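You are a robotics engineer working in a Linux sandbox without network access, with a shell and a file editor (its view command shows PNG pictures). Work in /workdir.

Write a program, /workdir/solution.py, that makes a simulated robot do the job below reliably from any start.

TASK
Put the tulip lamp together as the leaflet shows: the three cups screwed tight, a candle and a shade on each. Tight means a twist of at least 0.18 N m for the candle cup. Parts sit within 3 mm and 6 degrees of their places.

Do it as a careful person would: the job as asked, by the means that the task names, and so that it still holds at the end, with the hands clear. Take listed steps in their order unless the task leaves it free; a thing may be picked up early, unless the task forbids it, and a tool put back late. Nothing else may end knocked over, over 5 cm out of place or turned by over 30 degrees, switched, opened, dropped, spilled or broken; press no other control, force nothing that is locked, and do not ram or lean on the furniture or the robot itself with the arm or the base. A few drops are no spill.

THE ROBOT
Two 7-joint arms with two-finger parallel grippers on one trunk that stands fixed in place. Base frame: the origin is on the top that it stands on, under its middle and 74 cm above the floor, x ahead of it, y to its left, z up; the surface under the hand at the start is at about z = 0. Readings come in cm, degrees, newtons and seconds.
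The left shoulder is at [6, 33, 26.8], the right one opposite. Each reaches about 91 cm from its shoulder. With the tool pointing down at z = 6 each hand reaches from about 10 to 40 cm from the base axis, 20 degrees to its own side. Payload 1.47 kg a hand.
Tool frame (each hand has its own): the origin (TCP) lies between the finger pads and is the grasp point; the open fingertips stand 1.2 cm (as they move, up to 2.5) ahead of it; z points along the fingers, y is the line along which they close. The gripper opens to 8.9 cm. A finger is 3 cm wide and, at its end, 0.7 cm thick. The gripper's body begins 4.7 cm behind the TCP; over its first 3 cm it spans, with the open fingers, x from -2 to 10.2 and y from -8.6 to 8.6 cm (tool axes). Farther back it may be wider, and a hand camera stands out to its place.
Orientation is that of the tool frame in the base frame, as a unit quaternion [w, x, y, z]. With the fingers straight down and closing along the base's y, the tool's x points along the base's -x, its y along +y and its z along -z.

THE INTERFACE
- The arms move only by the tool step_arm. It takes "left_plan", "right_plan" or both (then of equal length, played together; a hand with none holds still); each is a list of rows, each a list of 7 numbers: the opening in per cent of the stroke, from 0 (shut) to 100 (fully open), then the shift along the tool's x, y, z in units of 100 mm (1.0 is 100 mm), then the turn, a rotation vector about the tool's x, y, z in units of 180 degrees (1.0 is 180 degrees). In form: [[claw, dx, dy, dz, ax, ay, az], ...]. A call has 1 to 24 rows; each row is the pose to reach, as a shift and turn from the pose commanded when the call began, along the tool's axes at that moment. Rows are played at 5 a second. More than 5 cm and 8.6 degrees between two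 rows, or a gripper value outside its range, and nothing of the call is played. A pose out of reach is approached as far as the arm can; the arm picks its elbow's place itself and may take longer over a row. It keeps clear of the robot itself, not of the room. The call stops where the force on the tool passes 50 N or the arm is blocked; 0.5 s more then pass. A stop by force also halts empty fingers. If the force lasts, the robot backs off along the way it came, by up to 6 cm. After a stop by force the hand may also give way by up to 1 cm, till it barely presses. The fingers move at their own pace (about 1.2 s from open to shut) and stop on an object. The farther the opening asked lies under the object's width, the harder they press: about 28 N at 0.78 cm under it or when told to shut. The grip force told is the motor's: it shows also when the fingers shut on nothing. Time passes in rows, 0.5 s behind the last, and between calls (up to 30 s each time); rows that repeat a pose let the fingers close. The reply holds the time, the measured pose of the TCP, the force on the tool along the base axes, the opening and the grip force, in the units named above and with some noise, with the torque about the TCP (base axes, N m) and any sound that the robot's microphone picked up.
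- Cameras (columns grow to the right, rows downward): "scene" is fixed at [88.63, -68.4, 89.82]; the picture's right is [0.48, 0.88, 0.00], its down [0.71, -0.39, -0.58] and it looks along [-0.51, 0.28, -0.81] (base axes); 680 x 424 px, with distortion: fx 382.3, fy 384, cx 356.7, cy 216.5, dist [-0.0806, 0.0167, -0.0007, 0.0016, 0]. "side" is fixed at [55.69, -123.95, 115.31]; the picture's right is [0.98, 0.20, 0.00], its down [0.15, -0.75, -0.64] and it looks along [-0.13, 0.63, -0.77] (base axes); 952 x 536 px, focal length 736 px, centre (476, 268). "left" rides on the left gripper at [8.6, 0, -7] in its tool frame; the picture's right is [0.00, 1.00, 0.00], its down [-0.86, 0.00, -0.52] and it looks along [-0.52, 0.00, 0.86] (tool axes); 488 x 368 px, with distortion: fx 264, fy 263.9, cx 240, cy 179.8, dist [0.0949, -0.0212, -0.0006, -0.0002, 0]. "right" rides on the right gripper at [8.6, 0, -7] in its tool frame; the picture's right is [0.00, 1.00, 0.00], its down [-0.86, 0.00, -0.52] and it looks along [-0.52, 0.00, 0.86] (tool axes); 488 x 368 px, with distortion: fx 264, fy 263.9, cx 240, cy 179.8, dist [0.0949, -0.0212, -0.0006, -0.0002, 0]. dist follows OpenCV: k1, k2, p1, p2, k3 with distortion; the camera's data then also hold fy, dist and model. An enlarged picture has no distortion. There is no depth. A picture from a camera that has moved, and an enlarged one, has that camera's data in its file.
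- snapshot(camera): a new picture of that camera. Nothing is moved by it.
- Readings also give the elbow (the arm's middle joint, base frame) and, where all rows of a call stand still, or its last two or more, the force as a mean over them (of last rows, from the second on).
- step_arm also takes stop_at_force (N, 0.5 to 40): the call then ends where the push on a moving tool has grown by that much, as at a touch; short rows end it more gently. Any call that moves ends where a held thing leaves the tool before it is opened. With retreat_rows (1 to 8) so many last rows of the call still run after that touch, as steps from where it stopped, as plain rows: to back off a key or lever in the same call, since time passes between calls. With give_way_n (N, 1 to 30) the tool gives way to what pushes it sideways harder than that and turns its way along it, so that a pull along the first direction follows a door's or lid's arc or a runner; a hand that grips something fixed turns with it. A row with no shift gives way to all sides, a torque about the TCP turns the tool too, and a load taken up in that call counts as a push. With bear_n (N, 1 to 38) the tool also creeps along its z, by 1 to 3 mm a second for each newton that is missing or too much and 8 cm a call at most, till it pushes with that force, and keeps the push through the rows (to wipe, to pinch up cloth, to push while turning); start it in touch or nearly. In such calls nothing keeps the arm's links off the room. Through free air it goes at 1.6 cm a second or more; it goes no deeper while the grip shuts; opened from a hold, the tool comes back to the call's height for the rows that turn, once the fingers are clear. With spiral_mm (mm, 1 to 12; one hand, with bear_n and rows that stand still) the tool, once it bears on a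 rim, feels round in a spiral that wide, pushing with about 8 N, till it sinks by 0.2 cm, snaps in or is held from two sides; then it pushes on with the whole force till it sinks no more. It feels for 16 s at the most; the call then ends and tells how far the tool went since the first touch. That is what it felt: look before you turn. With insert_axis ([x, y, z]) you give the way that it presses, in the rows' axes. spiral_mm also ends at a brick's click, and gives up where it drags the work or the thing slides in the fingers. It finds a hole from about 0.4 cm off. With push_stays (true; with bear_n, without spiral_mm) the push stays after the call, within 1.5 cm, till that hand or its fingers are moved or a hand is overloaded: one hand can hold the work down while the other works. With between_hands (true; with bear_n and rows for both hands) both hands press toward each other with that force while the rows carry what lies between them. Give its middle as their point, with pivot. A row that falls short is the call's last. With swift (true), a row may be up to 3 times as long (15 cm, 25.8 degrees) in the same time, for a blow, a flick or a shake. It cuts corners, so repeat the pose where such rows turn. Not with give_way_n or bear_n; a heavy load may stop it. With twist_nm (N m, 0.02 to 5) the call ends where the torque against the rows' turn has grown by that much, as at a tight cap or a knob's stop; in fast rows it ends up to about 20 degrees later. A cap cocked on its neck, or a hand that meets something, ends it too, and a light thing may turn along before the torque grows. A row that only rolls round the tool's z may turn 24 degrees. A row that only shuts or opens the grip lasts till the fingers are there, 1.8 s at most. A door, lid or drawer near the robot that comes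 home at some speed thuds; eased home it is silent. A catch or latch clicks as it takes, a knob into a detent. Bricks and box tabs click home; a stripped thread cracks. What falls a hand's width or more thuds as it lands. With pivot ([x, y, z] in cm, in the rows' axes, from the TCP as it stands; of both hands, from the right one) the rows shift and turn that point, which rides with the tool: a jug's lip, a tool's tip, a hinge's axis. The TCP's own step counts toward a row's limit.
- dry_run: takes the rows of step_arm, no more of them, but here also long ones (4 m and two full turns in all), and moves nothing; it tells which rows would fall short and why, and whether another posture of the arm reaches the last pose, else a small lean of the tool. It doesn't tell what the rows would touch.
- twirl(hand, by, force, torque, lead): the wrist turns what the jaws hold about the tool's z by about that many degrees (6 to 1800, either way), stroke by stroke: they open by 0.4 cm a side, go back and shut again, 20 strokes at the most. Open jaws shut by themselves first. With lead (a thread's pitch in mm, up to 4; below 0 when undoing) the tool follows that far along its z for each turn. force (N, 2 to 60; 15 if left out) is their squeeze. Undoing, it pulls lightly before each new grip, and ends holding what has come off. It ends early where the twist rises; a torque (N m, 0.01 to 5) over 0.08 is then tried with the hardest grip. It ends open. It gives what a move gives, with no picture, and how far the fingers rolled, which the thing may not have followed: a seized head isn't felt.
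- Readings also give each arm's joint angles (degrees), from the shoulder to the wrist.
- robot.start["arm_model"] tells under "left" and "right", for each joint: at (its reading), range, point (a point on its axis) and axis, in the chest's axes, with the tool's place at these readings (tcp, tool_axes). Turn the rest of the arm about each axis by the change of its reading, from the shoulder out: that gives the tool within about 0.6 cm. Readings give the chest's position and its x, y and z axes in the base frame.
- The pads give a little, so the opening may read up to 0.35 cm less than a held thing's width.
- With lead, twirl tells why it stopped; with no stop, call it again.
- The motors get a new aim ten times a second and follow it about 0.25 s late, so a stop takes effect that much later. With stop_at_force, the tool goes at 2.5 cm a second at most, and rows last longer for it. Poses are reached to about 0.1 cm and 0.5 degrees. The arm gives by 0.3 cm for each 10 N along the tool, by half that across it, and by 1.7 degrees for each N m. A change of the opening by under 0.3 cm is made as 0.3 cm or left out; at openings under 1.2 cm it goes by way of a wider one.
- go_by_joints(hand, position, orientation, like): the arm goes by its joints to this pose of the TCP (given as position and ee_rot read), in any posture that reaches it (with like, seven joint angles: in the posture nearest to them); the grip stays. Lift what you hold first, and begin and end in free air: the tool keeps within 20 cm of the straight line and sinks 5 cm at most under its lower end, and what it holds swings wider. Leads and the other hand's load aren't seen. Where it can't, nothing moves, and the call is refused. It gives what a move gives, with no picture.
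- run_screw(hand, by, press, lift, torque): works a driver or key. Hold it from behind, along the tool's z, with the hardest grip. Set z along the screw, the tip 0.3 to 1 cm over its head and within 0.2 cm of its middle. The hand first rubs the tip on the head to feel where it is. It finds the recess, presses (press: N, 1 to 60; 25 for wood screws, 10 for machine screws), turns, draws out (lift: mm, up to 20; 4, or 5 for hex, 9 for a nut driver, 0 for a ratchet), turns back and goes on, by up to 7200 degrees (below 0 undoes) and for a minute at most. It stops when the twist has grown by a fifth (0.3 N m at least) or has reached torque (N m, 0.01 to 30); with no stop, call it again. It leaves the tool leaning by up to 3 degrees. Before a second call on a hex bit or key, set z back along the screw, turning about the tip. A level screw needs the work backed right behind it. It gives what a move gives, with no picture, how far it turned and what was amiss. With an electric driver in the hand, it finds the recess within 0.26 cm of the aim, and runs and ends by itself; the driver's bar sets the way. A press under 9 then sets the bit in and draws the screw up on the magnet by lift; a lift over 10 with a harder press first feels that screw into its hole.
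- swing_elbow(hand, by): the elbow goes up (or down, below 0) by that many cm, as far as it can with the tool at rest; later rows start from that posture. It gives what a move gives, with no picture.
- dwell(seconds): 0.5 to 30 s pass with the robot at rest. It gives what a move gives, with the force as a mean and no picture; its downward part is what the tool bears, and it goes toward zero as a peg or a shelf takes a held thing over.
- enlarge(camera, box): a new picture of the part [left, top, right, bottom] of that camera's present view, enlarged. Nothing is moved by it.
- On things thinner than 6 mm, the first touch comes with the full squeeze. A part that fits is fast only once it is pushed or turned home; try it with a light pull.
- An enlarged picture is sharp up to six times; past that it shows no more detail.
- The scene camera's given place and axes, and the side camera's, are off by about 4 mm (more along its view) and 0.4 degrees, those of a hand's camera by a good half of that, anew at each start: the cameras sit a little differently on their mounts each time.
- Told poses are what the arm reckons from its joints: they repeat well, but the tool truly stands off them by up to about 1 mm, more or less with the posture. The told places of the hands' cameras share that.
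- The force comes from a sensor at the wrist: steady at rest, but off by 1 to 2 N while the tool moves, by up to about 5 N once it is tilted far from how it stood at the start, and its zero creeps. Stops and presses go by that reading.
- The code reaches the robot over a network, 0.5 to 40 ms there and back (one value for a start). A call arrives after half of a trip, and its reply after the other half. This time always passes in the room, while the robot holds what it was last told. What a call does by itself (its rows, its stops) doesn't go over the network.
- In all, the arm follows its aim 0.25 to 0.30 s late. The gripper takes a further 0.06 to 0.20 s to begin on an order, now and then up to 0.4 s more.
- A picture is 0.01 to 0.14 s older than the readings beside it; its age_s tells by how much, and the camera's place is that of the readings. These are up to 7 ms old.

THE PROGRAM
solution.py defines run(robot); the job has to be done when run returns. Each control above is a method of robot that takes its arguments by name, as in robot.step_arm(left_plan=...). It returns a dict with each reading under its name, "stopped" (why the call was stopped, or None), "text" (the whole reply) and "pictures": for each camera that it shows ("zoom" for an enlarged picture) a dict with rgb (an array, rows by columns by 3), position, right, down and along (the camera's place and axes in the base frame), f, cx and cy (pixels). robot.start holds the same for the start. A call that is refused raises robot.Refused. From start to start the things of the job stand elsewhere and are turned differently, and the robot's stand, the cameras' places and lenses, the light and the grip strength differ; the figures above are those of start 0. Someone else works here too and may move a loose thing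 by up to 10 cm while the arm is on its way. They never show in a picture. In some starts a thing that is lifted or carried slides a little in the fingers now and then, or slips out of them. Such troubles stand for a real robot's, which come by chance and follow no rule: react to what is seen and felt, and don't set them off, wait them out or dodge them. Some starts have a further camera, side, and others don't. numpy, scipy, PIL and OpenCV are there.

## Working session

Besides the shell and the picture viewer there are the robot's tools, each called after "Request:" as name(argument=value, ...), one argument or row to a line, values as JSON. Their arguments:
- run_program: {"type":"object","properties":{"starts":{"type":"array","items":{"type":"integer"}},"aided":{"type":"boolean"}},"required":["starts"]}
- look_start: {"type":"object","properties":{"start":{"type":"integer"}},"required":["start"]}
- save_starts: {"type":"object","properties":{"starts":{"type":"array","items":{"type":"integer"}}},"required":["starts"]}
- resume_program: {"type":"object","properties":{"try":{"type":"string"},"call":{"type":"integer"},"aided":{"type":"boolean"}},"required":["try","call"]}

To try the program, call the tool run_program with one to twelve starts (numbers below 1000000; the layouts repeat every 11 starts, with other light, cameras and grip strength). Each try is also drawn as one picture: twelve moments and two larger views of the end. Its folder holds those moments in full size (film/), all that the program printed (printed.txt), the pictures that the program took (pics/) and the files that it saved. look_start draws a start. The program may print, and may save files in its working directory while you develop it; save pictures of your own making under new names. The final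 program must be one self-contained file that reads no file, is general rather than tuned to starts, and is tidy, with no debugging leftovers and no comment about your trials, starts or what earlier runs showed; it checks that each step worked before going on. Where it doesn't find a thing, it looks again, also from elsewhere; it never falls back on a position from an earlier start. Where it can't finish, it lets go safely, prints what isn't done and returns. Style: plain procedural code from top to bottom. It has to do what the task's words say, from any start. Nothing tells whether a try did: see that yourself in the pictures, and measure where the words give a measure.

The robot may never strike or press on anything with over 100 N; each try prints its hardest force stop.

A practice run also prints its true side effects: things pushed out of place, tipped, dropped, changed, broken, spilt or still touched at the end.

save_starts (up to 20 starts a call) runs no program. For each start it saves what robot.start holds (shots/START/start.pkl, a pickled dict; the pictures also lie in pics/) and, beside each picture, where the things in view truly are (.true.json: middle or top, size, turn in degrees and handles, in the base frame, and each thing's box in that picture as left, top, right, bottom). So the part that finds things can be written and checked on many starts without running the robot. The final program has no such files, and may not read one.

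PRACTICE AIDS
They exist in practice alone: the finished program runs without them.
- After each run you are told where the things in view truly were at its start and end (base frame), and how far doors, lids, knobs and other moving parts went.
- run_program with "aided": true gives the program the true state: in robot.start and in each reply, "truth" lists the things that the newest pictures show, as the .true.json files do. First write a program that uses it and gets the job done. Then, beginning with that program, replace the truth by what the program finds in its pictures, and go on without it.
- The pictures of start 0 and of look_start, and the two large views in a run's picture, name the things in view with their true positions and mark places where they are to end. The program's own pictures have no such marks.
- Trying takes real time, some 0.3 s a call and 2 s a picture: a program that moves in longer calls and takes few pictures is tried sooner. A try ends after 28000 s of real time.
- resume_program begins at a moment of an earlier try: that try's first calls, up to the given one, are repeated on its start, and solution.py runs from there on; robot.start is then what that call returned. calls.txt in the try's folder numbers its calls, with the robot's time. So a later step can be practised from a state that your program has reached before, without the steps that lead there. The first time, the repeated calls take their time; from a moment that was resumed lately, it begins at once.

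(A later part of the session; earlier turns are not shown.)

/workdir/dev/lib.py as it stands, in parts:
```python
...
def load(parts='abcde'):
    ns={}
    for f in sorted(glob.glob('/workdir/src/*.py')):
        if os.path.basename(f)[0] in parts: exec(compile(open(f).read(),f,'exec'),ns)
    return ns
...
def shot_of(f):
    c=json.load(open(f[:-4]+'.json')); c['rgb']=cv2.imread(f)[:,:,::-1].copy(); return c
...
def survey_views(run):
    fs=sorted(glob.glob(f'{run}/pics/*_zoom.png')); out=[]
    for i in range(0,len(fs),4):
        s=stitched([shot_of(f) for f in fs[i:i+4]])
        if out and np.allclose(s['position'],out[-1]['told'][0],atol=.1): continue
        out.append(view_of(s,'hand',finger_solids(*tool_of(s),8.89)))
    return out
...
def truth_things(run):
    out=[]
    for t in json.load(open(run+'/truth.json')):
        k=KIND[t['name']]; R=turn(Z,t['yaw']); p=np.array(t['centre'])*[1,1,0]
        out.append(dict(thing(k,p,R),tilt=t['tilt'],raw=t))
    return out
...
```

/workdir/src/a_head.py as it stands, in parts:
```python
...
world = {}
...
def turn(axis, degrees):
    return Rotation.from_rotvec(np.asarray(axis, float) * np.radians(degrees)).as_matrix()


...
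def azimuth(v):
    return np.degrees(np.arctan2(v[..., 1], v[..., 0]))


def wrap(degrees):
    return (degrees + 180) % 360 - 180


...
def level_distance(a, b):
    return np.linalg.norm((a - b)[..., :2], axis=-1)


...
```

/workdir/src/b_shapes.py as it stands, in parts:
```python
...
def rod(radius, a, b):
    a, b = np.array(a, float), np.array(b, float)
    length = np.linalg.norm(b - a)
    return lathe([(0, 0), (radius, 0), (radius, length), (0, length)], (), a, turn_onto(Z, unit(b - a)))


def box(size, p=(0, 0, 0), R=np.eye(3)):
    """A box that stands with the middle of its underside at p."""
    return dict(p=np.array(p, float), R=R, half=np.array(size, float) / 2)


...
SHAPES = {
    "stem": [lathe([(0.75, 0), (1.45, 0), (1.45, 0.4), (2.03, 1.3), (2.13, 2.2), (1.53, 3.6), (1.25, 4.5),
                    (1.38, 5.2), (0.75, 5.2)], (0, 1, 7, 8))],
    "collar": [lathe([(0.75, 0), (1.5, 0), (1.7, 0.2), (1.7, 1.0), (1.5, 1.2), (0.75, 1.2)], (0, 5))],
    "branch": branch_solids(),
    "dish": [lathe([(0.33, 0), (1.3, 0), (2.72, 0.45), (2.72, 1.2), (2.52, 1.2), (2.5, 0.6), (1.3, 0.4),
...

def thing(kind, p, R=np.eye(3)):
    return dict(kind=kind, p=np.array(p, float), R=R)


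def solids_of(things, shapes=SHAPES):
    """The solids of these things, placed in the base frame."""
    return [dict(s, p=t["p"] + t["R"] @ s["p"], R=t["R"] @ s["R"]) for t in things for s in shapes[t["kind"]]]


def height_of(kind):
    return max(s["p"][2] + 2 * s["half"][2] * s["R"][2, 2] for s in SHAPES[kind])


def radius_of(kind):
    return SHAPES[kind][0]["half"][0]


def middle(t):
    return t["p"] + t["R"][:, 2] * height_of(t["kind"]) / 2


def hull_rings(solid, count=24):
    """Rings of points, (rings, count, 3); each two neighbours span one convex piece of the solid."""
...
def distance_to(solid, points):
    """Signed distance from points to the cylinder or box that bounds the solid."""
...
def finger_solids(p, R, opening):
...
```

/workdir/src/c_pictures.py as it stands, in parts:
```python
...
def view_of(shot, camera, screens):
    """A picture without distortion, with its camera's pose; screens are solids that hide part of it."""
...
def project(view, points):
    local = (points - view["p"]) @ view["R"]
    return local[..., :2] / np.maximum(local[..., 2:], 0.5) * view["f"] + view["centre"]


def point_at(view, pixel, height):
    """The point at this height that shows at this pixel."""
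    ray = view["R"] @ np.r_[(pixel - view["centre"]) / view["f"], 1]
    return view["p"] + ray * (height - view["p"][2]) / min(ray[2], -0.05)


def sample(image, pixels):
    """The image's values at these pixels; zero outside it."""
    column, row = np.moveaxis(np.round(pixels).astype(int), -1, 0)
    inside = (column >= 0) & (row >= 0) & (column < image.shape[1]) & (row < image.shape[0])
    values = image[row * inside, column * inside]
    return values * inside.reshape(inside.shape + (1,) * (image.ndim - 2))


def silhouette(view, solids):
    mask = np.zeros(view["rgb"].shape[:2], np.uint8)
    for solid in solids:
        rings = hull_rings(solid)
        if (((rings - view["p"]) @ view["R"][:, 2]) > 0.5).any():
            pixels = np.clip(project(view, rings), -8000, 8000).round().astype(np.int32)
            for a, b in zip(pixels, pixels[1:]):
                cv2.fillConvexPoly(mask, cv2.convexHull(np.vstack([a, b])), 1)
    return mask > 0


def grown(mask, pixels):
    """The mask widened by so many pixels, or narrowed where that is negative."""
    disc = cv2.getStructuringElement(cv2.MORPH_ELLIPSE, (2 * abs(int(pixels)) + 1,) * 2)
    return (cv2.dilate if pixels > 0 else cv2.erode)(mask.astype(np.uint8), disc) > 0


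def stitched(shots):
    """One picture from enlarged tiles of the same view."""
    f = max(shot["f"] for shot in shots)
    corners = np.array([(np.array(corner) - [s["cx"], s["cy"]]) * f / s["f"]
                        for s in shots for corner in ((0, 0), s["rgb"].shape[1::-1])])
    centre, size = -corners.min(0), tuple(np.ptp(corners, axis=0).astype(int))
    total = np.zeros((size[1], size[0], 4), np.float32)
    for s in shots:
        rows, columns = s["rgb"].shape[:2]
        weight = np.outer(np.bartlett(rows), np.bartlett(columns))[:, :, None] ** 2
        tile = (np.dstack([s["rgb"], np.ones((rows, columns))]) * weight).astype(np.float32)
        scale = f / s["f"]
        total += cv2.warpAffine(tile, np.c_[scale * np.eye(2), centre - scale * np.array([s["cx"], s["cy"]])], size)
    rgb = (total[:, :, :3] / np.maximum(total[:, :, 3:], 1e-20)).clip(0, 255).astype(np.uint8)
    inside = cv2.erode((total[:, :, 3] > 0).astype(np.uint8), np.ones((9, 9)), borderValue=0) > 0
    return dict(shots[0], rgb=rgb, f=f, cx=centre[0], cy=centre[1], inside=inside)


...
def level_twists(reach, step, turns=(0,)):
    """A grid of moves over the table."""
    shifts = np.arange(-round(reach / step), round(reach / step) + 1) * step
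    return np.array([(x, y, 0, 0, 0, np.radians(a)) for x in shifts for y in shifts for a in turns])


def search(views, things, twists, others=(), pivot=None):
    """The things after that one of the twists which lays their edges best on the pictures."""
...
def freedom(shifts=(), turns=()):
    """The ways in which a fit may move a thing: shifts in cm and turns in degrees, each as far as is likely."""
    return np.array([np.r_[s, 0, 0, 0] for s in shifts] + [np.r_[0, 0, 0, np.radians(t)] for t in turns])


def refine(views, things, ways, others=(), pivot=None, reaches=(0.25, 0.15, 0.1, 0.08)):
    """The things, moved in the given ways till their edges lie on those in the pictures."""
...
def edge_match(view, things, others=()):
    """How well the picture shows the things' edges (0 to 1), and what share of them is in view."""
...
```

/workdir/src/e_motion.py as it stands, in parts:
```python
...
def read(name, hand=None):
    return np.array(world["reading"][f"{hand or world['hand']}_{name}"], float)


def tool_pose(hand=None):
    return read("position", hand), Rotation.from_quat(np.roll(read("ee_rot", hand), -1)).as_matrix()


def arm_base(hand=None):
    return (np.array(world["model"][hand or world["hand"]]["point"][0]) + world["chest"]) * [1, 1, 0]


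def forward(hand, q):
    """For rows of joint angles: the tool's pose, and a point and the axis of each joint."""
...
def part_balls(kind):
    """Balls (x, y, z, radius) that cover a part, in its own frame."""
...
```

Request:
run_program(
  starts=[1,2,5,6,8,9,15,21],
  aided=true,
)

```text
start 1: the program ran to its end; ended at 32 s after 60 calls; force stops 0; side effects: none; picture: runs/012_start1/film.png
truly, at the start (base frame, cm): red stem middle [48.2, -32.8, 2.6], turned -112.0 degrees; brass collar middle [9.7, -13.3, 0.6], turned -51.0 degrees; brass branch middle [48.3, -19.8, 1.7], turned -60.0 degrees; drip dish middle [26.4, -17.3, 0.6], turned 165.0 degrees; white candle middle [28.7, -43.8, 3.5], turned -103.0 degrees; tulip shade middle [55.6, -39.3, 4.3], turned 84.0 degrees; drip dish middle [21.4, -2.4, 0.6], turned -9.0 degrees; white candle middle [67.6, -22.8, 3.5], turned 160.0 degrees; tulip shade middle [67.4, -43.8, 4.3], turned 75.0 degrees; drip dish middle [13.3, -6.9, 0.6], turned -35.0 degrees; white candle middle [65.9, -59.0, 3.5], turned -49.0 degrees; tulip shade middle [43.0, -56.3, 4.3], turned 152.0 degrees; candle cup middle [2.6, -19.0, 1.8], turned 90.0 degrees; candle cup middle [9.4, 4.0, 1.8], turned -33.0 degrees; candle cup middle [32.0, -5.5, 1.8], turned 78.0 degrees; lamp leaflet middle [54.2, -0.5, 13.3], turned -51.0 degrees
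truly, at the end (base frame, cm): red stem middle [48.2, -32.8, 2.6], turned -112.0 degrees; brass collar middle [9.7, -13.3, 0.6], turned -51.0 degrees; brass branch middle [48.3, -19.8, 1.7], turned -60.0 degrees; drip dish middle [26.4, -17.3, 0.6], turned 165.0 degrees; white candle middle [28.7, -43.8, 3.5], turned -103.0 degrees; tulip shade middle [55.6, -39.3, 4.3], turned 84.0 degrees; drip dish middle [21.4, -2.4, 0.6], turned -9.0 degrees; white candle middle [67.6, -22.8, 3.5], turned 160.0 degrees; tulip shade middle [67.4, -43.8, 4.3], turned 75.0 degrees; drip dish middle [13.3, -6.9, 0.6], turned -35.0 degrees; white candle middle [65.9, -59.0, 3.5], turned -49.0 degrees; tulip shade middle [43.0, -56.3, 4.3], turned 152.0 degrees; candle cup middle [2.6, -19.0, 1.8], turned 90.0 degrees; candle cup middle [9.4, 4.0, 1.8], turned -33.0 degrees; candle cup middle [32.0, -5.5, 1.8], turned 78.0 degrees; lamp foot middle [35.6, -28.1, 6.7], turned -45.0 degrees

start 2: the program ran to its end; ended at 33 s after 60 calls; force stops 0; side effects: none; picture: runs/012_start2/film.png
truly, at the start (base frame, cm): red stem middle [5.0, 18.5, 2.6], turned 170.0 degrees; brass collar middle [55.3, 36.6, 0.6], turned 115.0 degrees; brass branch middle [36.6, 48.7, 1.7], turned 146.0 degrees; drip dish middle [45.6, 57.3, 0.6], turned -132.0 degrees; white candle middle [39.3, 19.4, 3.5], turned -31.0 degrees; tulip shade middle [26.6, 10.8, 4.3], turned -47.0 degrees; drip dish middle [19.4, 34.6, 0.6], turned 170.0 degrees; white candle middle [35.3, 13.5, 3.5], turned -133.0 degrees; tulip shade middle [18.5, 3.9, 4.3], turned 90.0 degrees; drip dish middle [78.1, 37.3, 0.6], turned 102.0 degrees; white candle middle [7.5, 8.3, 3.5], turned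 -108.0 degrees; tulip shade middle [31.8, -0.1, 4.3], turned 74.0 degrees; candle cup middle [46.8, 18.6, 1.8], turned 44.0 degrees; candle cup middle [62.9, 54.8, 1.8], turned 15.0 degrees; candle cup middle [44.6, 36.3, 1.8], turned 67.0 degrees; lamp leaflet middle [63.4, 10.9, 13.3], turned -128.0 degrees
truly, at the end (base frame, cm): red stem middle [5.0, 18.5, 2.6], turned 170.0 degrees; brass collar middle [55.3, 36.6, 0.6], turned 115.0 degrees; brass branch middle [36.6, 48.7, 1.7], turned 146.0 degrees; drip dish middle [45.6, 57.3, 0.6], turned -132.0 degrees; white candle middle [39.3, 19.4, 3.5], turned -31.0 degrees; tulip shade middle [26.6, 10.8, 4.3], turned -47.0 degrees; drip dish middle [19.4, 34.6, 0.6], turned 170.0 degrees; white candle middle [35.3, 13.5, 3.5], turned -133.0 degrees; tulip shade middle [18.5, 3.9, 4.3], turned 90.0 degrees; drip dish middle [78.1, 37.3, 0.6], turned 102.0 degrees; white candle middle [7.5, 8.3, 3.5], turned -108.0 degrees; tulip shade middle [31.8, -0.1, 4.3], turned 74.0 degrees; candle cup middle [46.8, 18.6, 1.8], turned 44.0 degrees; candle cup middle [62.9, 54.8, 1.8], turned 15.0 degrees; candle cup middle [44.6, 36.3, 1.8], turned 67.0 degrees; lamp foot middle [35.6, 28.1, 6.7], turned -135.0 degrees

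start 5: the program ran to its end; ended at 33 s after 60 calls; force stops 0; side effects: none; picture: runs/012_start5/film.png
truly, at the start (base frame, cm): red stem middle [49.0, -64.4, 2.6], turned 95.0 degrees; brass collar middle [38.1, -8.8, 0.6], turned 81.0 degrees; brass branch middle [57.1, -30.1, 1.7], turned -38.0 degrees; drip dish middle [45.3, -16.1, 0.6], turned 32.0 degrees; white candle middle [44.2, -57.3, 3.5], turned -5.0 degrees; tulip shade middle [53.2, -39.0, 4.3], turned 16.0 degrees; drip dish middle [25.5, -35.4, 0.6], turned -166.0 degrees; white candle middle [59.2, -63.4, 3.5], turned 2.0 degrees; tulip shade middle [31.2, -43.6, 4.3], turned -170.0 degrees; drip dish middle [19.1, 2.9, 0.6], turned -105.0 degrees; white candle middle [66.6, -60.3, 3.5], turned -53.0 degrees; tulip shade middle [72.6, -49.0, 4.3], turned 105.0 degrees; candle cup middle [13.2, -6.9, 1.8], turned 149.0 degrees; candle cup middle [30.6, -12.8, 1.8], turned -177.0 degrees; candle cup middle [24.2, -20.1, 1.8], turned -70.0 degrees; lamp leaflet middle [53.5, 0.0, 13.3], turned -52.0 degrees
truly, at the end (base frame, cm): red stem middle [49.0, -64.4, 2.6], turned 95.0 degrees; brass collar middle [38.1, -8.8, 0.6], turned 81.0 degrees; brass branch middle [57.1, -30.1, 1.7], turned -38.0 degrees; drip dish middle [45.3, -16.1, 0.6], turned 32.0 degrees; white candle middle [44.2, -57.3, 3.5], turned -5.0 degrees; tulip shade middle [53.2, -39.0, 4.3], turned 16.0 degrees; drip dish middle [25.5, -35.4, 0.6], turned -166.0 degrees; white candle middle [59.2, -63.4, 3.5], turned 2.0 degrees; tulip shade middle [31.2, -43.6, 4.3], turned -170.0 degrees; drip dish middle [19.1, 2.9, 0.6], turned -105.0 degrees; white candle middle [66.6, -60.3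, 3.5], turned -53.0 degrees; tulip shade middle [72.6, -49.0, 4.3], turned 105.0 degrees; candle cup middle [13.2, -6.9, 1.8], turned 149.0 degrees; candle cup middle [30.6, -12.8, 1.8], turned -177.0 degrees; candle cup middle [24.2, -20.1, 1.8], turned -70.0 degrees; lamp foot middle [35.6, -28.1, 6.7], turned -45.0 degrees

start 6: the program ran to its end; ended at 31 s after 59 calls; force stops 0; side effects: none; picture: runs/012_start6/film.png
truly, at the start (base frame, cm): red stem middle [64.5, -35.3, 2.6], turned 129.0 degrees; brass collar middle [16.0, -11.0, 0.6], turned -9.0 degrees; brass branch middle [44.7, -18.9, 1.7], turned 110.0 degrees; drip dish middle [21.4, -0.8, 0.6], turned 50.0 degrees; white candle middle [21.1, -37.5, 3.5], turned -38.0 degrees; tulip shade middle [52.0, -66.2, 4.3], turned 168.0 degrees; drip dish middle [24.9, -19.0, 0.6], turned 95.0 degrees; white candle middle [57.5, -59.1, 3.5], turned -159.0 degrees; tulip shade middle [36.3, -48.3, 4.3], turned -106.0 degrees; drip dish middle [10.5, -21.2, 0.6], turned -14.0 degrees; white candle middle [52.4, -56.3, 3.5], turned 87.0 degrees; tulip shade middle [51.6, -35.4, 4.3], turned -43.0 degrees; candle cup middle [55.8, -29.9, 1.8], turned -150.0 degrees; candle cup middle [13.0, 2.8, 1.8], turned 25.0 degrees; candle cup middle [32.8, -1.8, 1.8], turned 175.0 degrees; lamp leaflet middle [51.9, 0.0, 13.3], turned -45.0 degrees
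truly, at the end (base frame, cm): red stem middle [64.5, -35.3, 2.6], turned 129.0 degrees; brass collar middle [16.0, -11.0, 0.6], turned -9.0 degrees; brass branch middle [44.7, -18.9, 1.7], turned 110.0 degrees; drip dish middle [21.4, -0.8, 0.6], turned 50.0 degrees; white candle middle [21.1, -37.5, 3.5], turned -38.0 degrees; tulip shade middle [52.0, -66.2, 4.3], turned 168.0 degrees; drip dish middle [24.9, -19.0, 0.6], turned 95.0 degrees; white candle middle [57.5, -59.1, 3.5], turned -159.0 degrees; tulip shade middle [36.3, -48.3, 4.3], turned -106.0 degrees; drip dish middle [10.5, -21.2, 0.6], turned -14.0 degrees; white candle middle [52.4, -56.3, 3.5], turned 87.0 degrees; tulip shade middle [51.6, -35.4, 4.3], turned -43.0 degrees; candle cup middle [55.8, -29.9, 1.8], turned -150.0 degrees; candle cup middle [13.0, 2.8, 1.8], turned 25.0 degrees; candle cup middle [32.8, -1.8, 1.8], turned 175.0 degrees; lamp foot middle [35.6, -28.1, 6.7], turned -45.0 degrees

start 8: the program ran to its end; ended at 34 s after 61 calls; force stops 0; side effects: none; picture: runs/012_start8/film.png
truly, at the start (base frame, cm): red stem middle [62.1, -33.0, 2.6], turned 84.0 degrees; brass collar middle [42.6, -12.0, 0.6], turned -7.0 degrees; brass branch middle [32.3, -42.0, 1.7], turned 144.0 degrees; drip dish middle [21.6, -18.5, 0.6], turned 101.0 degrees; white candle middle [38.1, -16.8, 3.5], turned 142.0 degrees; tulip shade middle [76.0, -34.3, 4.3], turned -59.0 degrees; drip dish middle [17.1, 12.5, 0.6], turned -70.0 degrees; white candle middle [27.7, -14.1, 3.5], turned -11.0 degrees; tulip shade middle [47.4, -18.9, 4.3], turned -52.0 degrees; drip dish middle [1.9, -18.3, 0.6], turned -72.0 degrees; white candle middle [56.3, -58.5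, 3.5], turned 139.0 degrees; tulip shade middle [50.6, -28.9, 4.3], turned -16.0 degrees; candle cup middle [11.3, 1.4, 1.8], turned -12.0 degrees; candle cup middle [13.0, -25.2, 1.8], turned -14.0 degrees; candle cup middle [15.7, -6.5, 1.8], turned -26.0 degrees; lamp leaflet middle [55.4, 0.0, 13.3], turned -49.0 degrees
truly, at the end (base frame, cm): red stem middle [62.1, -33.0, 2.6], turned 84.0 degrees; brass collar middle [42.6, -12.0, 0.6], turned -7.0 degrees; brass branch middle [32.3, -42.0, 1.7], turned 144.0 degrees; drip dish middle [21.6, -18.5, 0.6], turned 101.0 degrees; white candle middle [38.1, -16.8, 3.5], turned 142.0 degrees; tulip shade middle [76.0, -34.3, 4.3], turned -59.0 degrees; drip dish middle [17.1, 12.5, 0.6], turned -70.0 degrees; white candle middle [27.7, -14.1, 3.5], turned -11.0 degrees; tulip shade middle [47.4, -18.9, 4.3], turned -52.0 degrees; drip dish middle [1.9, -18.3, 0.6], turned -72.0 degrees; white candle middle [56.3, -58.5, 3.5], turned 139.0 degrees; tulip shade middle [50.6, -28.9, 4.3], turned -16.0 degrees; candle cup middle [11.3, 1.4, 1.8], turned -12.0 degrees; candle cup middle [13.0, -25.2, 1.8], turned -14.0 degrees; candle cup middle [15.7, -6.5, 1.8], turned -26.0 degrees; candle block middle [43.1, -41.0, 1.1], turned -45.0 degrees

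start 9: the program ran to its end; ended at 31 s after 59 calls; force stops 0; side effects: none; picture: runs/012_start9/film.png
truly, at the start (base frame, cm): red stem middle [79.0, -43.4, 2.6], turned -69.0 degrees; brass collar middle [18.8, 19.1, 0.6], turned 167.0 degrees; brass branch middle [44.3, -21.1, 1.7], turned -46.0 degrees; drip dish middle [28.2, -7.6, 0.6], turned 96.0 degrees; white candle middle [46.9, -35.7, 3.5], turned -104.0 degrees; tulip shade middle [34.6, -44.0, 4.3], turned 94.0 degrees; drip dish middle [19.7, -27.9, 0.6], turned -88.0 degrees; white candle middle [29.6, -36.8, 3.5], turned 101.0 degrees; tulip shade middle [59.9, -64.4, 4.3], turned -156.0 degrees; drip dish middle [17.1, 2.5, 0.6], turned 18.0 degrees; white candle middle [57.1, -27.0, 3.5], turned 101.0 degrees; tulip shade middle [68.0, -38.9, 4.3], turned -145.0 degrees; candle cup middle [20.2, -39.6, 1.8], turned 42.0 degrees; candle cup middle [11.5, -7.9, 1.8], turned -44.0 degrees; candle cup middle [27.2, -18.2, 1.8], turned -157.0 degrees; lamp leaflet middle [58.8, -3.3, 13.3], turned -56.0 degrees
truly, at the end (base frame, cm): red stem middle [79.0, -43.4, 2.6], turned -69.0 degrees; brass collar middle [18.8, 19.1, 0.6], turned 167.0 degrees; brass branch middle [44.3, -21.1, 1.7], turned -46.0 degrees; drip dish middle [28.2, -7.6, 0.6], turned 96.0 degrees; white candle middle [46.9, -35.7, 3.5], turned -104.0 degrees; tulip shade middle [34.6, -44.0, 4.3], turned 94.0 degrees; drip dish middle [19.7, -27.9, 0.6], turned -88.0 degrees; white candle middle [29.6, -36.8, 3.5], turned 101.0 degrees; tulip shade middle [59.9, -64.4, 4.3], turned -156.0 degrees; drip dish middle [17.1, 2.5, 0.6], turned 18.0 degrees; white candle middle [57.1,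 -27.0, 3.5], turned 101.0 degrees; tulip shade middle [68.0, -38.9, 4.3], turned -145.0 degrees; candle cup middle [20.2, -39.6, 1.8], turned 42.0 degrees; candle cup middle [11.5, -7.9, 1.8], turned -44.0 degrees; candle cup middle [27.2, -18.2, 1.8], turned -157.0 degrees; lamp foot middle [35.6, -28.1, 6.7], turned -45.0 degrees

start 15: the program ran to its end; ended at 32 s after 59 calls; force stops 0; side effects: none; picture: runs/012_start15/film.png
truly, at the start (base frame, cm): red stem middle [11.3, -1.9, 2.6], turned 119.0 degrees; brass collar middle [67.0, 43.9, 0.6], turned 123.0 degrees; brass branch middle [41.3, 14.1, 1.7], turned -127.0 degrees; drip dish middle [31.8, 48.4, 0.6], turned -117.0 degrees; white candle middle [14.2, -8.5, 3.5], turned -114.0 degrees; tulip shade middle [27.4, 0.2, 4.3], turned -41.0 degrees; drip dish middle [53.1, 25.3, 0.6], turned 105.0 degrees; white candle middle [30.6, -16.2, 3.5], turned 146.0 degrees; tulip shade middle [-4.3, 20.6, 4.3], turned -155.0 degrees; drip dish middle [22.3, 32.9, 0.6], turned -153.0 degrees; white candle middle [37.2, 30.4, 3.5], turned -134.0 degrees; tulip shade middle [3.5, -9.9, 4.3], turned -119.0 degrees; candle cup middle [45.7, 34.5, 1.8], turned 178.0 degrees; candle cup middle [17.5, 26.6, 1.8], turned -50.0 degrees; candle cup middle [58.9, 50.7, 1.8], turned -159.0 degrees; lamp leaflet middle [51.8, -1.1, 13.3], turned -138.0 degrees
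truly, at the end (base frame, cm): red stem middle [11.3, -1.9, 2.6], turned 119.0 degrees; brass collar middle [67.0, 43.9, 0.6], turned 123.0 degrees; brass branch middle [41.3, 14.1, 1.7], turned -127.0 degrees; drip dish middle [31.8, 48.4, 0.6], turned -117.0 degrees; white candle middle [14.2, -8.5, 3.5], turned -114.0 degrees; tulip shade middle [27.4, 0.2, 4.3], turned -41.0 degrees; drip dish middle [53.1, 25.3, 0.6], turned 105.0 degrees; white candle middle [30.6, -16.2, 3.5], turned 146.0 degrees; tulip shade middle [-4.3, 20.6, 4.3], turned -155.0 degrees; drip dish middle [22.3, 32.9, 0.6], turned -153.0 degrees; white candle middle [37.2, 30.4, 3.5], turned -134.0 degrees; tulip shade middle [3.5, -9.9, 4.3], turned -119.0 degrees; candle cup middle [45.7, 34.5, 1.8], turned 178.0 degrees; candle cup middle [17.5, 26.6, 1.8], turned -50.0 degrees; candle cup middle [58.9, 50.7, 1.8], turned -159.0 degrees; lamp foot middle [28.5, 21.0, 6.7], turned -135.0 degrees

start 21: the program ran to its end; ended at 30 s after 60 calls; force stops 0; side effects: none; picture: runs/012_start21/film.png
truly, at the start (base frame, cm): red stem middle [27.2, -8.4, 2.6], turned -122.0 degrees; brass collar middle [41.8, 54.0, 0.6], turned 164.0 degrees; brass branch middle [38.3, 15.5, 1.7], turned -132.0 degrees; drip dish middle [34.9, 49.9, 0.6], turned 75.0 degrees; white candle middle [17.2, 26.6, 3.5], turned -40.0 degrees; tulip shade middle [22.2, 40.1, 4.3], turned -98.0 degrees; drip dish middle [57.4, 56.1, 0.6], turned 108.0 degrees; white candle middle [25.3, 8.7, 3.5], turned -64.0 degrees; tulip shade middle [23.0, 1.6, 4.3], turned -30.0 degrees; drip dish middle [73.4, 49.0, 0.6], turned 24.0 degrees; white candle middle [10.8, 23.5, 3.5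], turned 83.0 degrees; tulip shade middle [3.9, 9.8, 4.3], turned 141.0 degrees; candle cup middle [45.4, 44.0, 1.8], turned -94.0 degrees; candle cup middle [62.0, 44.0, 1.8], turned -55.0 degrees; candle cup middle [48.3, 36.1, 1.8], turned -45.0 degrees; lamp leaflet middle [62.1, 6.2, 13.3], turned -121.0 degrees
truly, at the end (base frame, cm): red stem middle [27.2, -8.4, 2.6], turned -122.0 degrees; brass collar middle [41.8, 54.0, 0.6], turned 164.0 degrees; brass branch middle [38.3, 15.5, 1.7], turned -132.0 degrees; drip dish middle [34.9, 49.9, 0.6], turned 75.0 degrees; white candle middle [17.2, 26.6, 3.5], turned -40.0 degrees; tulip shade middle [22.2, 40.1, 4.3], turned -98.0 degrees; drip dish middle [57.4, 56.1, 0.6], turned 108.0 degrees; white candle middle [25.3, 8.7, 3.5], turned -64.0 degrees; tulip shade middle [23.0, 1.6, 4.3], turned -30.0 degrees; drip dish middle [73.4, 49.0, 0.6], turned 24.0 degrees; white candle middle [10.8, 23.5, 3.5], turned 83.0 degrees; tulip shade middle [3.9, 9.8, 4.3], turned 141.0 degrees; candle cup middle [45.4, 44.0, 1.8], turned -94.0 degrees; candle cup middle [62.0, 44.0, 1.8], turned -55.0 degrees; candle cup middle [48.3, 36.1, 1.8], turned -45.0 degrees; lamp foot middle [35.6, 28.1, 6.7], turned -135.0 degrees
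```

```bash
cd /workdir; ls runs
```

```text
002_start10
003_start10
004_start10
005_start10
006_start10
007_start10
008_start10
009_start10
010_start10
011_start0
011_start4
011_start7
012_start1
012_start15
012_start2
012_start21
012_start5
012_start6
012_start8
012_start9
```

```bash
cd /workdir; cat >> dev/lib.py <<'E'
def logged_views(run):
    L=json.load(open(run+'/log.json')); fs=sorted(glob.glob(f'{run}/pics/*_zoom.png')); out=[]
    world.update(model=L['model'],chest=np.array(L['chest']))
    for i,e in enumerate(L['log']):
        world['reading']=dict(e['reading'],time=0)
        s=stitched([shot_of(f) for f in fs[4*i:4*i+4]])
        out.append(view_of(s,e['camera'],robot_screens(e['camera'])))
    return out
E
cat > src/d_finding.py <<'E'
# ---------------------------------------------------------------- finding things

def robot_screens(camera):
    """Solids for what the robot itself hides from this camera."""
    solids = solids_of(world["fixtures"])
    for hand in ("left", "right"):
        p, R = tool_pose(hand)
        solids += finger_solids(p, R, float(read("opening", hand)))
        joints = forward(hand, read("joint angles", hand))[2][0]
        solids.append(rod(7.0, joints[0], joints[3]))
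        if hand != camera:
            solids += [rod(6.5, joints[3], joints[4]), rod(6.0, joints[4], p - 22 * R[:, 2]),
                       box((17, 16, 22), p + R @ [2.5, 0, -26], R)]
    return solids


def colours(view):
    """Masks for the table's own colour and for red, yellow and pale things."""
    rgb = cv2.GaussianBlur(view["rgb"].astype(np.float32), (0, 0), 1.0) + 8
    light = np.log(rgb.mean(2))
    tint = np.log(rgb[:, :, :2] / rgb[:, :, 1:])
    free = view["inside"] & ~grown(silhouette(view, view["screens"]), 2)
    strength = np.sqrt(view["tensor"][:, :, 0] + view["tensor"][:, :, 2])
    plain = free & grown(strength < 2.2 * view["grain"], -3) & (np.abs(tint).max(2) < 0.3)
    tint = tint - (np.median(tint[plain], axis=0) if plain.any() else 0)
    light = light - (np.median(light[plain]) if plain.any() else 5)
    reddish, yellowish = tint[:, :, 0], tint[:, :, 1]
    red = (reddish > 0.3) & (reddish > 1.3 * yellowish)
    yellow = (yellowish > 0.22) & (reddish > 0.03) & ~red
    table = (np.abs(tint).max(2) < 0.12) & (light < 0.35) & (light > -0.9) & (strength < 4 * view["grain"])
    white = (light > 0.25) & (np.abs(tint).max(2) < 0.2)
    lined = (strength > 4 * view["grain"]) & ~grown(red | yellow, 4)
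    pale = grown(grown((lined | white) & free, 4), -4) & ~red & ~yellow
    return dict(free=free, red=red & free, yellow=yellow & free, table=table & free, white=white & free, pale=pale & free, tint=tint, light=light)
E
python - <<'E'
import sys; sys.path.insert(0,'dev')
from lib import *
rows=[]
for s,idx in ((1,(1,2,5)),(9,(0,2,8)),(15,(0,2,7))):
    V=logged_views(f'runs/012_start{s}')
    row=[];row2=[]
    for i in idx:
        v=V[i]; c=colours(v)
        im=np.zeros_like(v['rgb']); im[c['free']]=(80,0,0); im[c['table']]=90; im[c['pale']]=(255,200,200); im[c['white']]=255; im[c['red']]=(0,0,255); im[c['yellow']]=(0,200,255)
        row.append(cv2.resize(np.hstack([v['rgb'][:,:,::-1],im]),(680,250),interpolation=cv2.INTER_AREA))
    rows.append(np.hstack(row))
cv2.imwrite('pics/e.png',np.vstack(rows))
E
```

```text
(no output)
```

View /workdir/pics/e.png

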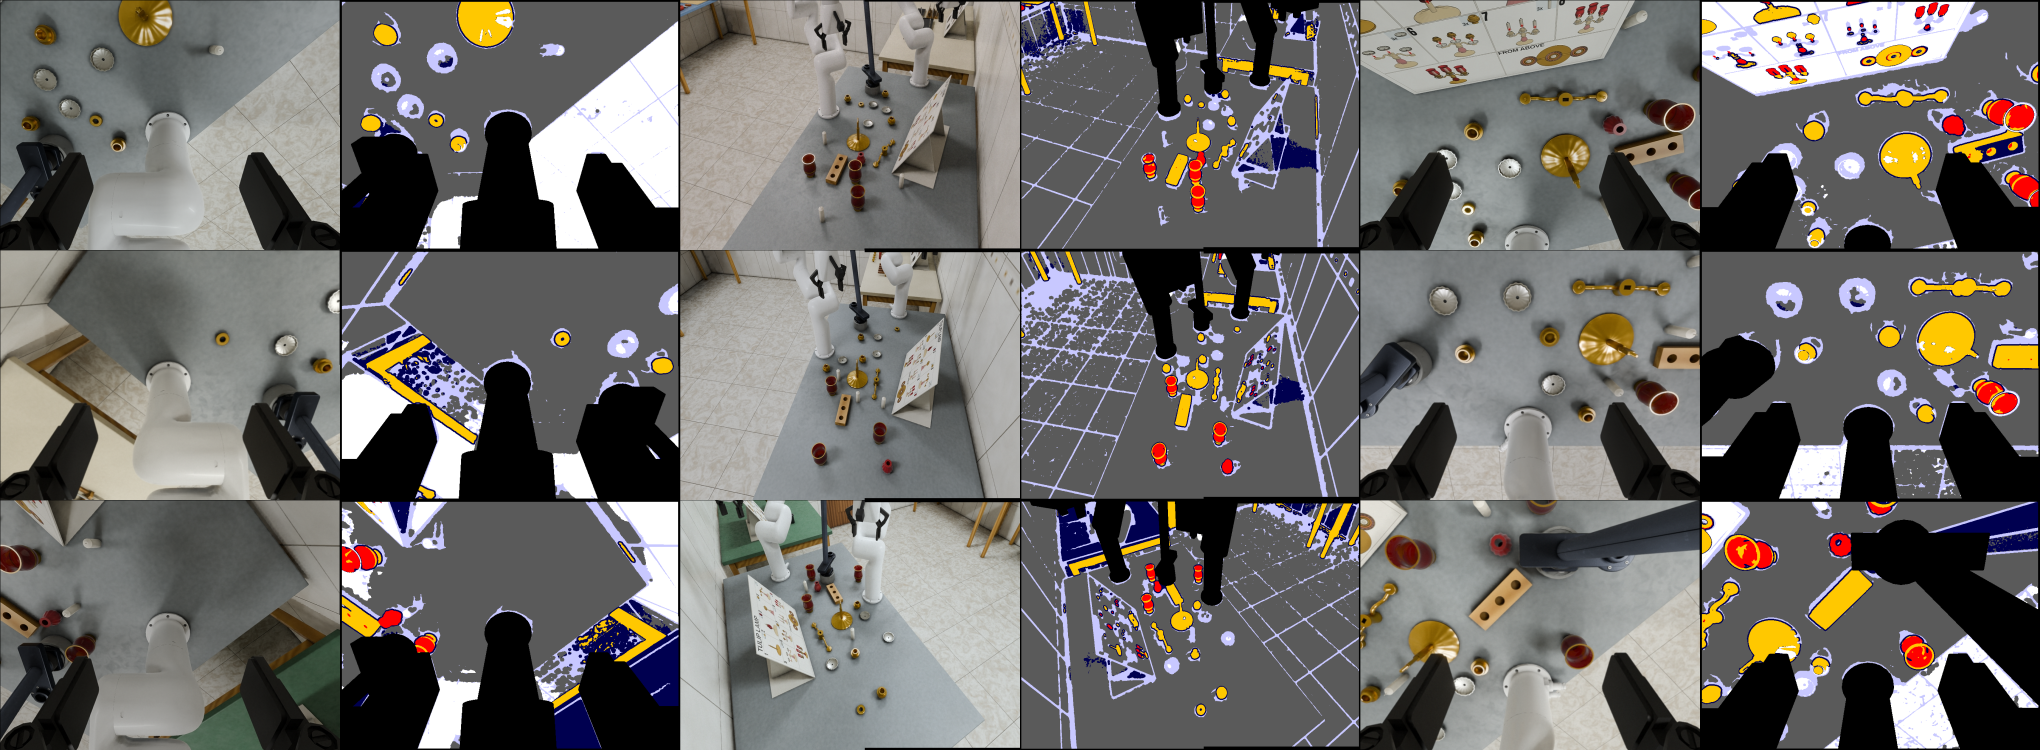

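```bash
cd /workdir; python - <<'E'
s=open('src/c_pictures.py').read()
a=s.index('def silhouette'); b=s.index('def stitched')
s=s[:a]+'''def silhouette(view, solids):
    mask = np.zeros(view["rgb"].shape[:2], np.uint8)
    for solid in solids:
        rings = hull_rings(solid)
        depths = ((rings - view["p"]) @ view["R"][:, 2] - 1.0)[:, :, None]
        for a, b, depth_a, depth_b in zip(rings, rings[1:], depths, depths[1:]):
            cut = a + (b - a) * depth_a / (depth_a - depth_b + 1e-9)
            corners = np.vstack([a, b, cut])[np.vstack([depth_a, depth_b, -depth_a * depth_b])[:, 0] > 0]
            if len(corners) > 2:
                pixels = project(view, corners).round().astype(np.int32)
                cv2.fillConvexPoly(mask, cv2.convexHull(pixels), 1)
    return mask > 0


def thickness(mask):
    """For each pixel of the mask, its distance from the nearest one outside."""
    return cv2.distanceTransform(mask.astype(np.uint8), cv2.DIST_L2, 5)


def grown(mask, pixels):
    """The mask widened by so many pixels, or narrowed where that is negative."""
    return thickness(~mask) <= pixels if pixels > 0 else thickness(mask) > -pixels


'''+s[b:]
open('src/c_pictures.py','w').write(s)
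E
cat > src/d_finding.py <<'E'
# ---------------------------------------------------------------- finding things

COLOURED = {"red": ("shade", "stem"), "yellow": ("foot", "block", "branch", "cup", "collar"), "pale": ("dish", "candle")}
FALLEN = {"stem": (180, 84, 104), "branch": (90, -90), "dish": (180,), "cup": (180, 90), "candle": (90,), "shade": (180, 90)}
GIRTH = {"shade": (1.2, 5), "stem": (0.9, 3.2), "foot": (3, 8), "block": (1.4, 4), "branch": (0.7, 2.6),
         "cup": (1.0, 3.2), "collar": (0.7, 2.4), "dish": (0.9, 4.5), "candle": (0.45, 3.5)}


def robot_screens(camera):
    """Solids for what the robot itself hides from this camera."""
    solids = solids_of(world["fixtures"])
    for hand in ("left", "right"):
        p, R = tool_pose(hand)
        solids += finger_solids(p, R, float(read("opening", hand)))
        joints = forward(hand, read("joint angles", hand))[2][0]
        solids.append(rod(7.0, joints[0], joints[3]))
        if hand != camera:
            solids += [rod(6.5, joints[3], joints[4]), rod(6.0, joints[4], p - 22 * R[:, 2]),
                       box((17, 16, 22), p + R @ [2.5, 0, -26], R)]
    return solids


def colours(view):
    """Masks for red, yellow, white and pale things, judged against the table's own grey."""
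    if "colours" not in view:
        per_cm = view["f"] / view["p"][2]
        rgb = cv2.GaussianBlur(view["rgb"].astype(np.float32), (0, 0), 1.0) + 8
        light, tint = np.log(rgb.mean(2)), np.log(rgb[:, :, :2] / rgb[:, :, 1:])
        free = view["inside"] & ~grown(silhouette(view, view["screens"]), 3)
        strength = np.sqrt(view["tensor"][:, :, 0] + view["tensor"][:, :, 2])
        plain = free & grown(strength < 2.2 * view["grain"], -3) & (np.abs(tint).max(2) < 0.3)
        if plain.any():
            tint, light = tint - np.median(tint[plain], axis=0), light - np.percentile(light[plain], 40)
        red = (tint[:, :, 0] > 0.3) & (tint[:, :, 0] > 1.3 * tint[:, :, 1])
        yellow = (tint[:, :, 1] > 0.15) & (tint.sum(2) > 0.33) & ~red
        white = (light > 0.25) & (np.abs(tint).max(2) < 0.2)
        pale = ((strength > 4 * view["grain"]) | white) & free & ~grown(red | yellow, 4)
        pale = grown(grown(pale, 0.6 * per_cm), -0.6 * per_cm)
        pale &= ~grown(grown(pale, -4.5 * per_cm), 4.8 * per_cm)
        view["colours"] = dict(free=free, red=red & free, yellow=yellow & free, white=white & free, pale=pale & free)
    return view["colours"]


def resting(kind, centre, yaw=0.0, tilt=0.0):
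    """A thing at rest on the table with its middle over centre."""
    t = thing(kind, np.zeros(3), turn(Z, yaw) @ turn(X, tilt))
    lowest = min(hull_rings(s)[..., 2].min() for s in solids_of([t]))
    return dict(t, p=(centre - middle(t)) * [1, 1, 0] - lowest * Z)


def upright(t):
    return t["R"][2, 2] > 0.97


def has_direction(t):
    return t["kind"] in ("foot", "block", "branch", "leaflet") or abs(t["R"][2, 2]) < 0.97


def settle(views, things, others, reach=0.6, turning=4.0):
    """Fits things that stand on the table to the views, from a guess that may be off by about so much."""
    turning *= has_direction(things[0])
    step = max(reach / 9, 0.15)
    things = search(views, things, level_twists(reach, step, np.unique(turning * np.linspace(-1, 1, 7))), others)
    return refine(views, things, freedom([X, Y], [turning * Z]), others)


def support(views, things, others):
    """Over all views: how well the things' edges show, and how many whole sights of them that comes from."""
    match, share = np.array([edge_match(view, things, others) for view in views]).T
    return (match * share).sum() / max(share.sum(), 1e-6), share.sum()


def patch_near(view, pixels, start, kind):
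    """The middle and the direction of the patch of pixels that a thing of this kind at start would cover."""
    height = min(height_of(kind), 2 * radius_of(kind), 2.0 if kind == "foot" else 9) / 2
    span = {"branch": 11, "block": 9, "foot": 7}.get(kind, 0.65 * np.hypot(height_of(kind), 2 * radius_of(kind)))
    window = span * view["f"] / np.linalg.norm(point_at(view, start, height) - view["p"])
    for _ in range(3):
        near = pixels[np.linalg.norm(pixels - start, axis=1) < window]
        start = near.mean(0) if len(near) else start
    axis = np.linalg.eigh((near - start).T @ (near - start))[1][:, 1]
    return start, azimuth(point_at(view, start + axis, height) - point_at(view, start, height))


def guesses(view, pixels, start, kind, fallen):
    pixel, direction = patch_near(view, pixels, start, kind)
    for tilt in FALLEN.get(kind, ()) if fallen else (0,):
        if kind in ("branch", "block") or tilt in (0, 180):
            yaws = [direction]
        else:
            yaws = direction + 90 + np.arange(0, 360, 180 if kind == "candle" else 45)
        for yaw in yaws:
            height = 1.0 if kind == "foot" else middle(resting(kind, np.zeros(3), yaw, tilt))[2]
            yield resting(kind, point_at(view, pixel, height), yaw, tilt)


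def overlaps(t, others):
    own = part_balls(t["kind"])[:, :3] @ t["R"].T + t["p"] if t["kind"] in FALLEN else middle(t)[None]
    solids = solids_of([o for o in others if o["kind"] != "leaflet"])
    return any(distance_to(solid, own).min() < -0.2 for solid in solids)


def judge(view, views, guess, colour, others):
    """Fits a guess; returns the fitted thing and its merit, which is positive only for a sure find."""
    slim = guess["kind"] in ("branch", "block", "foot") or guess["kind"] == "candle" or not has_direction(guess)
    t = settle([view], [guess], others, 2.4 if colour == "pale" else 1.4, 9 if slim else 21)[0]
    match, share = edge_match(view, [t], others)
    if match < 0.5 or share < 0.45 or overlaps(t, others):
        return t, -1
    t = settle(views, [t], others, 0.6)[0] if len(views) > 1 else t
    match, sights = support(views, [t], others)
    masks = colours(view)
    body = silhouette(view, solids_of([t])) & masks["free"]
    if not body.any():
        return t, -1
    own = ~(masks["red"] | masks["yellow"]) if colour == "pale" else masks[colour]
    needed = 0.85 if colour == "pale" else 0.35
    if own[body].mean() < needed or sights < 0.6:
        return t, -1
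    t["match"] = match
    return t, (match - (0.6 if colour == "pale" else 0.5)) * np.sqrt(body.sum())


def find_new(view, views, colour, kinds, known):
    """Things of these kinds that explain patches of this colour which no known thing explains."""
    per_cm = view["f"] / view["p"][2]
    explained = grown(silhouette(view, solids_of(known, BULK_SEEN)), 0.35 * per_cm)
    mask = colours(view)[colour] & ~explained
    mask = grown(grown(mask, 0.8 * per_cm), -0.8 * per_cm) & view["inside"]
    labels = cv2.connectedComponents(mask.astype(np.uint8))[1]
    depth = thickness(mask)
    found = []
    for _ in range(25):
        row, column = np.unravel_index(depth.argmax(), depth.shape)
        start, width = np.array([column, row], float), depth[row, column]
        if width < 0.4 * per_cm:
            break
        spot = point_at(view, start, 1.5)
        girth = width * ((spot - view["p"]) @ view["R"][:, 2]) / view["f"]
        pixels = np.argwhere((labels == labels[row, column]) & mask)[:, ::-1].astype(float)
        best, merit = None, 0
        for fallen in (False, True):
            if within_room(spot) and (best is None or best["match"] < 0.7):
                for kind in [k for k in kinds if GIRTH[k][0] < girth < GIRTH[k][1]]:
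                    for guess in guesses(view, pixels, start, kind, fallen):
                        t, worth = judge(view, views, guess, colour, known + found)
                        if worth > merit * (1.15 if fallen else 1):
                            best, merit = t, worth
        done = cv2.circle(np.zeros(mask.shape, np.uint8), (int(column), int(row)), int(width + 1.5 * per_cm), 1, -1) > 0
        if best:
            found.append(best)
            done |= grown(silhouette(view, solids_of([best])), 0.5 * per_cm)
        mask &= ~done
        depth[done] = 0
    return found


def within_room(spot):
    near = min(level_distance(spot, arm_base(hand)) for hand in ("left", "right")) < 92
    return near and (not world["wall"] or spot @ world["wall"][0] < world["wall"][1])


def find_leaflet(views):
    """The leaflet is the white, leaning board with grey table round it."""
    grid = np.stack(np.meshgrid(np.arange(-30, 130), np.arange(-90, 90)), -1).astype(float)
    board = SHAPES["leaflet"][0]
    front = [board["p"] + board["R"] @ [x, 0, z] for x in np.linspace(-19.5, 19.5, 9) for z in (1.5, 8, 15, 22, 28)]
    around = [np.array([x, -11.5, 0]) for x in np.linspace(-20, 20, 15)]
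    around += [board["p"] + board["R"] @ [x, 0, z] for x in (-23, 23) for z in np.linspace(1.5, 28, 9)]
    layers = {}
    for height in {round(point[2], 1) for point in front + around}:
        points = np.dstack([grid, np.full(grid.shape[:2], height)])
        votes = [sample(colours(v)["white"] * 2.0 - colours(v)["free"], project(v, points)) for v in views]
        layers[height] = np.sum(votes, 0).astype(np.float32)
    candidates = []
    for yaw in range(0, 360, 4):
        total = 0
        for points, weight in ((front, 1.0), (around, -1.0)):
            for point in points:
                x, y, _ = turn(Z, yaw) @ point
                total = total + weight * np.roll(layers[round(point[2], 1)], (-round(y), -round(x)), (0, 1))
        candidates.append((total.max(), thing("leaflet", [*grid.reshape(-1, 2)[total.argmax()], 0], turn(Z, yaw))))
    fitted = [settle(views, [t], [], 2.0)[0] for _, t in sorted(candidates, key=lambda c: -c[0])[:12:2]]
    best = max(fitted, key=lambda t: np.prod(support(views, [t], [])))
    return best if support(views, [best], [])[0] > 0.4 else None


def find_all(views, known, kinds):
    found = []
    for colour, own in COLOURED.items():
        for view in views:
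            found += find_new(view, views, colour, [k for k in own if k in kinds], known + found)
    return found
E
echo 'BULK_SEEN = dict(SHAPES, leaflet=SHAPES["leaflet"] + [box((42, 0.3, 22), (0, 9.6, 0), turn(X, 22)), box((42, 19, 0.3))])' > /tmp/l; python - <<'E'
s=open('/workdir/src/b_shapes.py').read()
s=s.replace('\n\n\ndef thing(','\n'+open('/tmp/l').read()+'\n\ndef thing(')
open('/workdir/src/b_shapes.py','w').write(s)
E
cat > dev/t_find.py <<'E'
import sys; sys.path.insert(0,'dev')
from lib import *
for run in sys.argv[1:]:
    V=logged_views(run) if os.path.exists(run+'/log.json') else survey_views(run)
    if 'model' not in world:
        L=json.load(open('runs/012_start1/log.json')); world.update(model=L['model'],chest=np.array(L['chest']))
    if not os.path.exists(run+'/log.json'):
        for v in V: v['screens']+=solids_of(world['fixtures'])
    V=[v for v in V if v['camera']!='scene']
    T=truth_things(run); t0=time.time()
    lf=find_leaflet(V); t1=time.time()
    F=[lf]+find_all(V,[lf],list(GIRTH)); t2=time.time()
    print(run,'%.1f %.1f'%(t1-t0,t2-t1),len(F),'min match',[(f['kind'],round(f['match'],2)) for f in sorted(F[1:],key=lambda f:f['match'])[:3]])
    used=set()
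    for t in T:
        c=[(level_distance(middle(f) if f['kind']!='leaflet' else f['p'],t['p']),i) for i,f in enumerate(F) if f['kind']==t['kind']]
        d,i=min(c) if c else (99,0)
        if d>0.7: print('   MISS',t['kind'],t['p'][:2],round(d,1))
        else:
            used.add(i)
            if upright(F[i])!=(t['tilt']<20): print('   POSE',t['kind'],t['p'][:2],F[i]['R'][2,2],F[i]['match'])
            if t['kind'] in('branch','block','leaflet') and abs(wrap(2*(azimuth(F[i]['R'][:,0])-t['raw']['yaw'])))>5: print('   YAW',t['kind'],azimuth(F[i]['R'][:,0]),t['raw']['yaw'])
    for i,f in enumerate(F):
        if i not in used: print('   EXTRA',f['kind'],middle(f).round(1),round(f['R'][2,2],1),round(f.get('match',0),2))
    pickle.dump(F,open(run+'/found.pkl','wb'))
E
python dev/t_find.py runs/012_start1 runs/012_start15
```

```text
runs/012_start1 3.0 36.2 26 min match [('collar', np.float64(0.52)), ('cup', np.float64(0.53)), ('cup', np.float64(0.53))]
   MISS branch [ 48.3 -19.8] 99
   EXTRA cup [18.4 56.7  2.1] 0.0 0.53
   EXTRA cup [16.8 60.5  2.1] 0.0 0.53
   EXTRA collar [-42.5  64.4   0.6] 1.0 0.62
   EXTRA cup [ 48.6 -19.4   1.8] -1.0 0.53
   EXTRA collar [ 53.1 -26.5   0.6] 1.0 0.52
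   EXTRA collar [ 44.2 -11.6   0.6] 1.0 0.56
   EXTRA candle [ 29.1 -43.8   3.5] 1.0 0.8
   EXTRA candle [ 62.5 -19.9   1. ] 0.0 0.6
   EXTRA dish [2.2 2.8 0.6] 1.0 0.82
runs/012_start15 2.9 40.1 25 min match [('cup', np.float64(0.51)), ('collar', np.float64(0.51)), ('cup', np.float64(0.52))]
   MISS block [12.   9.9] 2.3
   EXTRA block [10.6  8.1  1. ] 1.0 0.59
   EXTRA cup [  8.4 -68.1   2.1] 0.0 0.52
   EXTRA cup [ 12.6 -63.8   2.1] 0.0 0.51
   EXTRA collar [36.6  7.2  0.6] 1.0 0.51
   EXTRA cup [80.4 69.8  2.1] 0.0 0.52
   EXTRA dish [  9.5 -30.7   0.6] 1.0 0.64
   EXTRA candle [68.9 80.6  1. ] 0.0 0.61
   EXTRA candle [63. 17.  1.] 0.0 0.62
```

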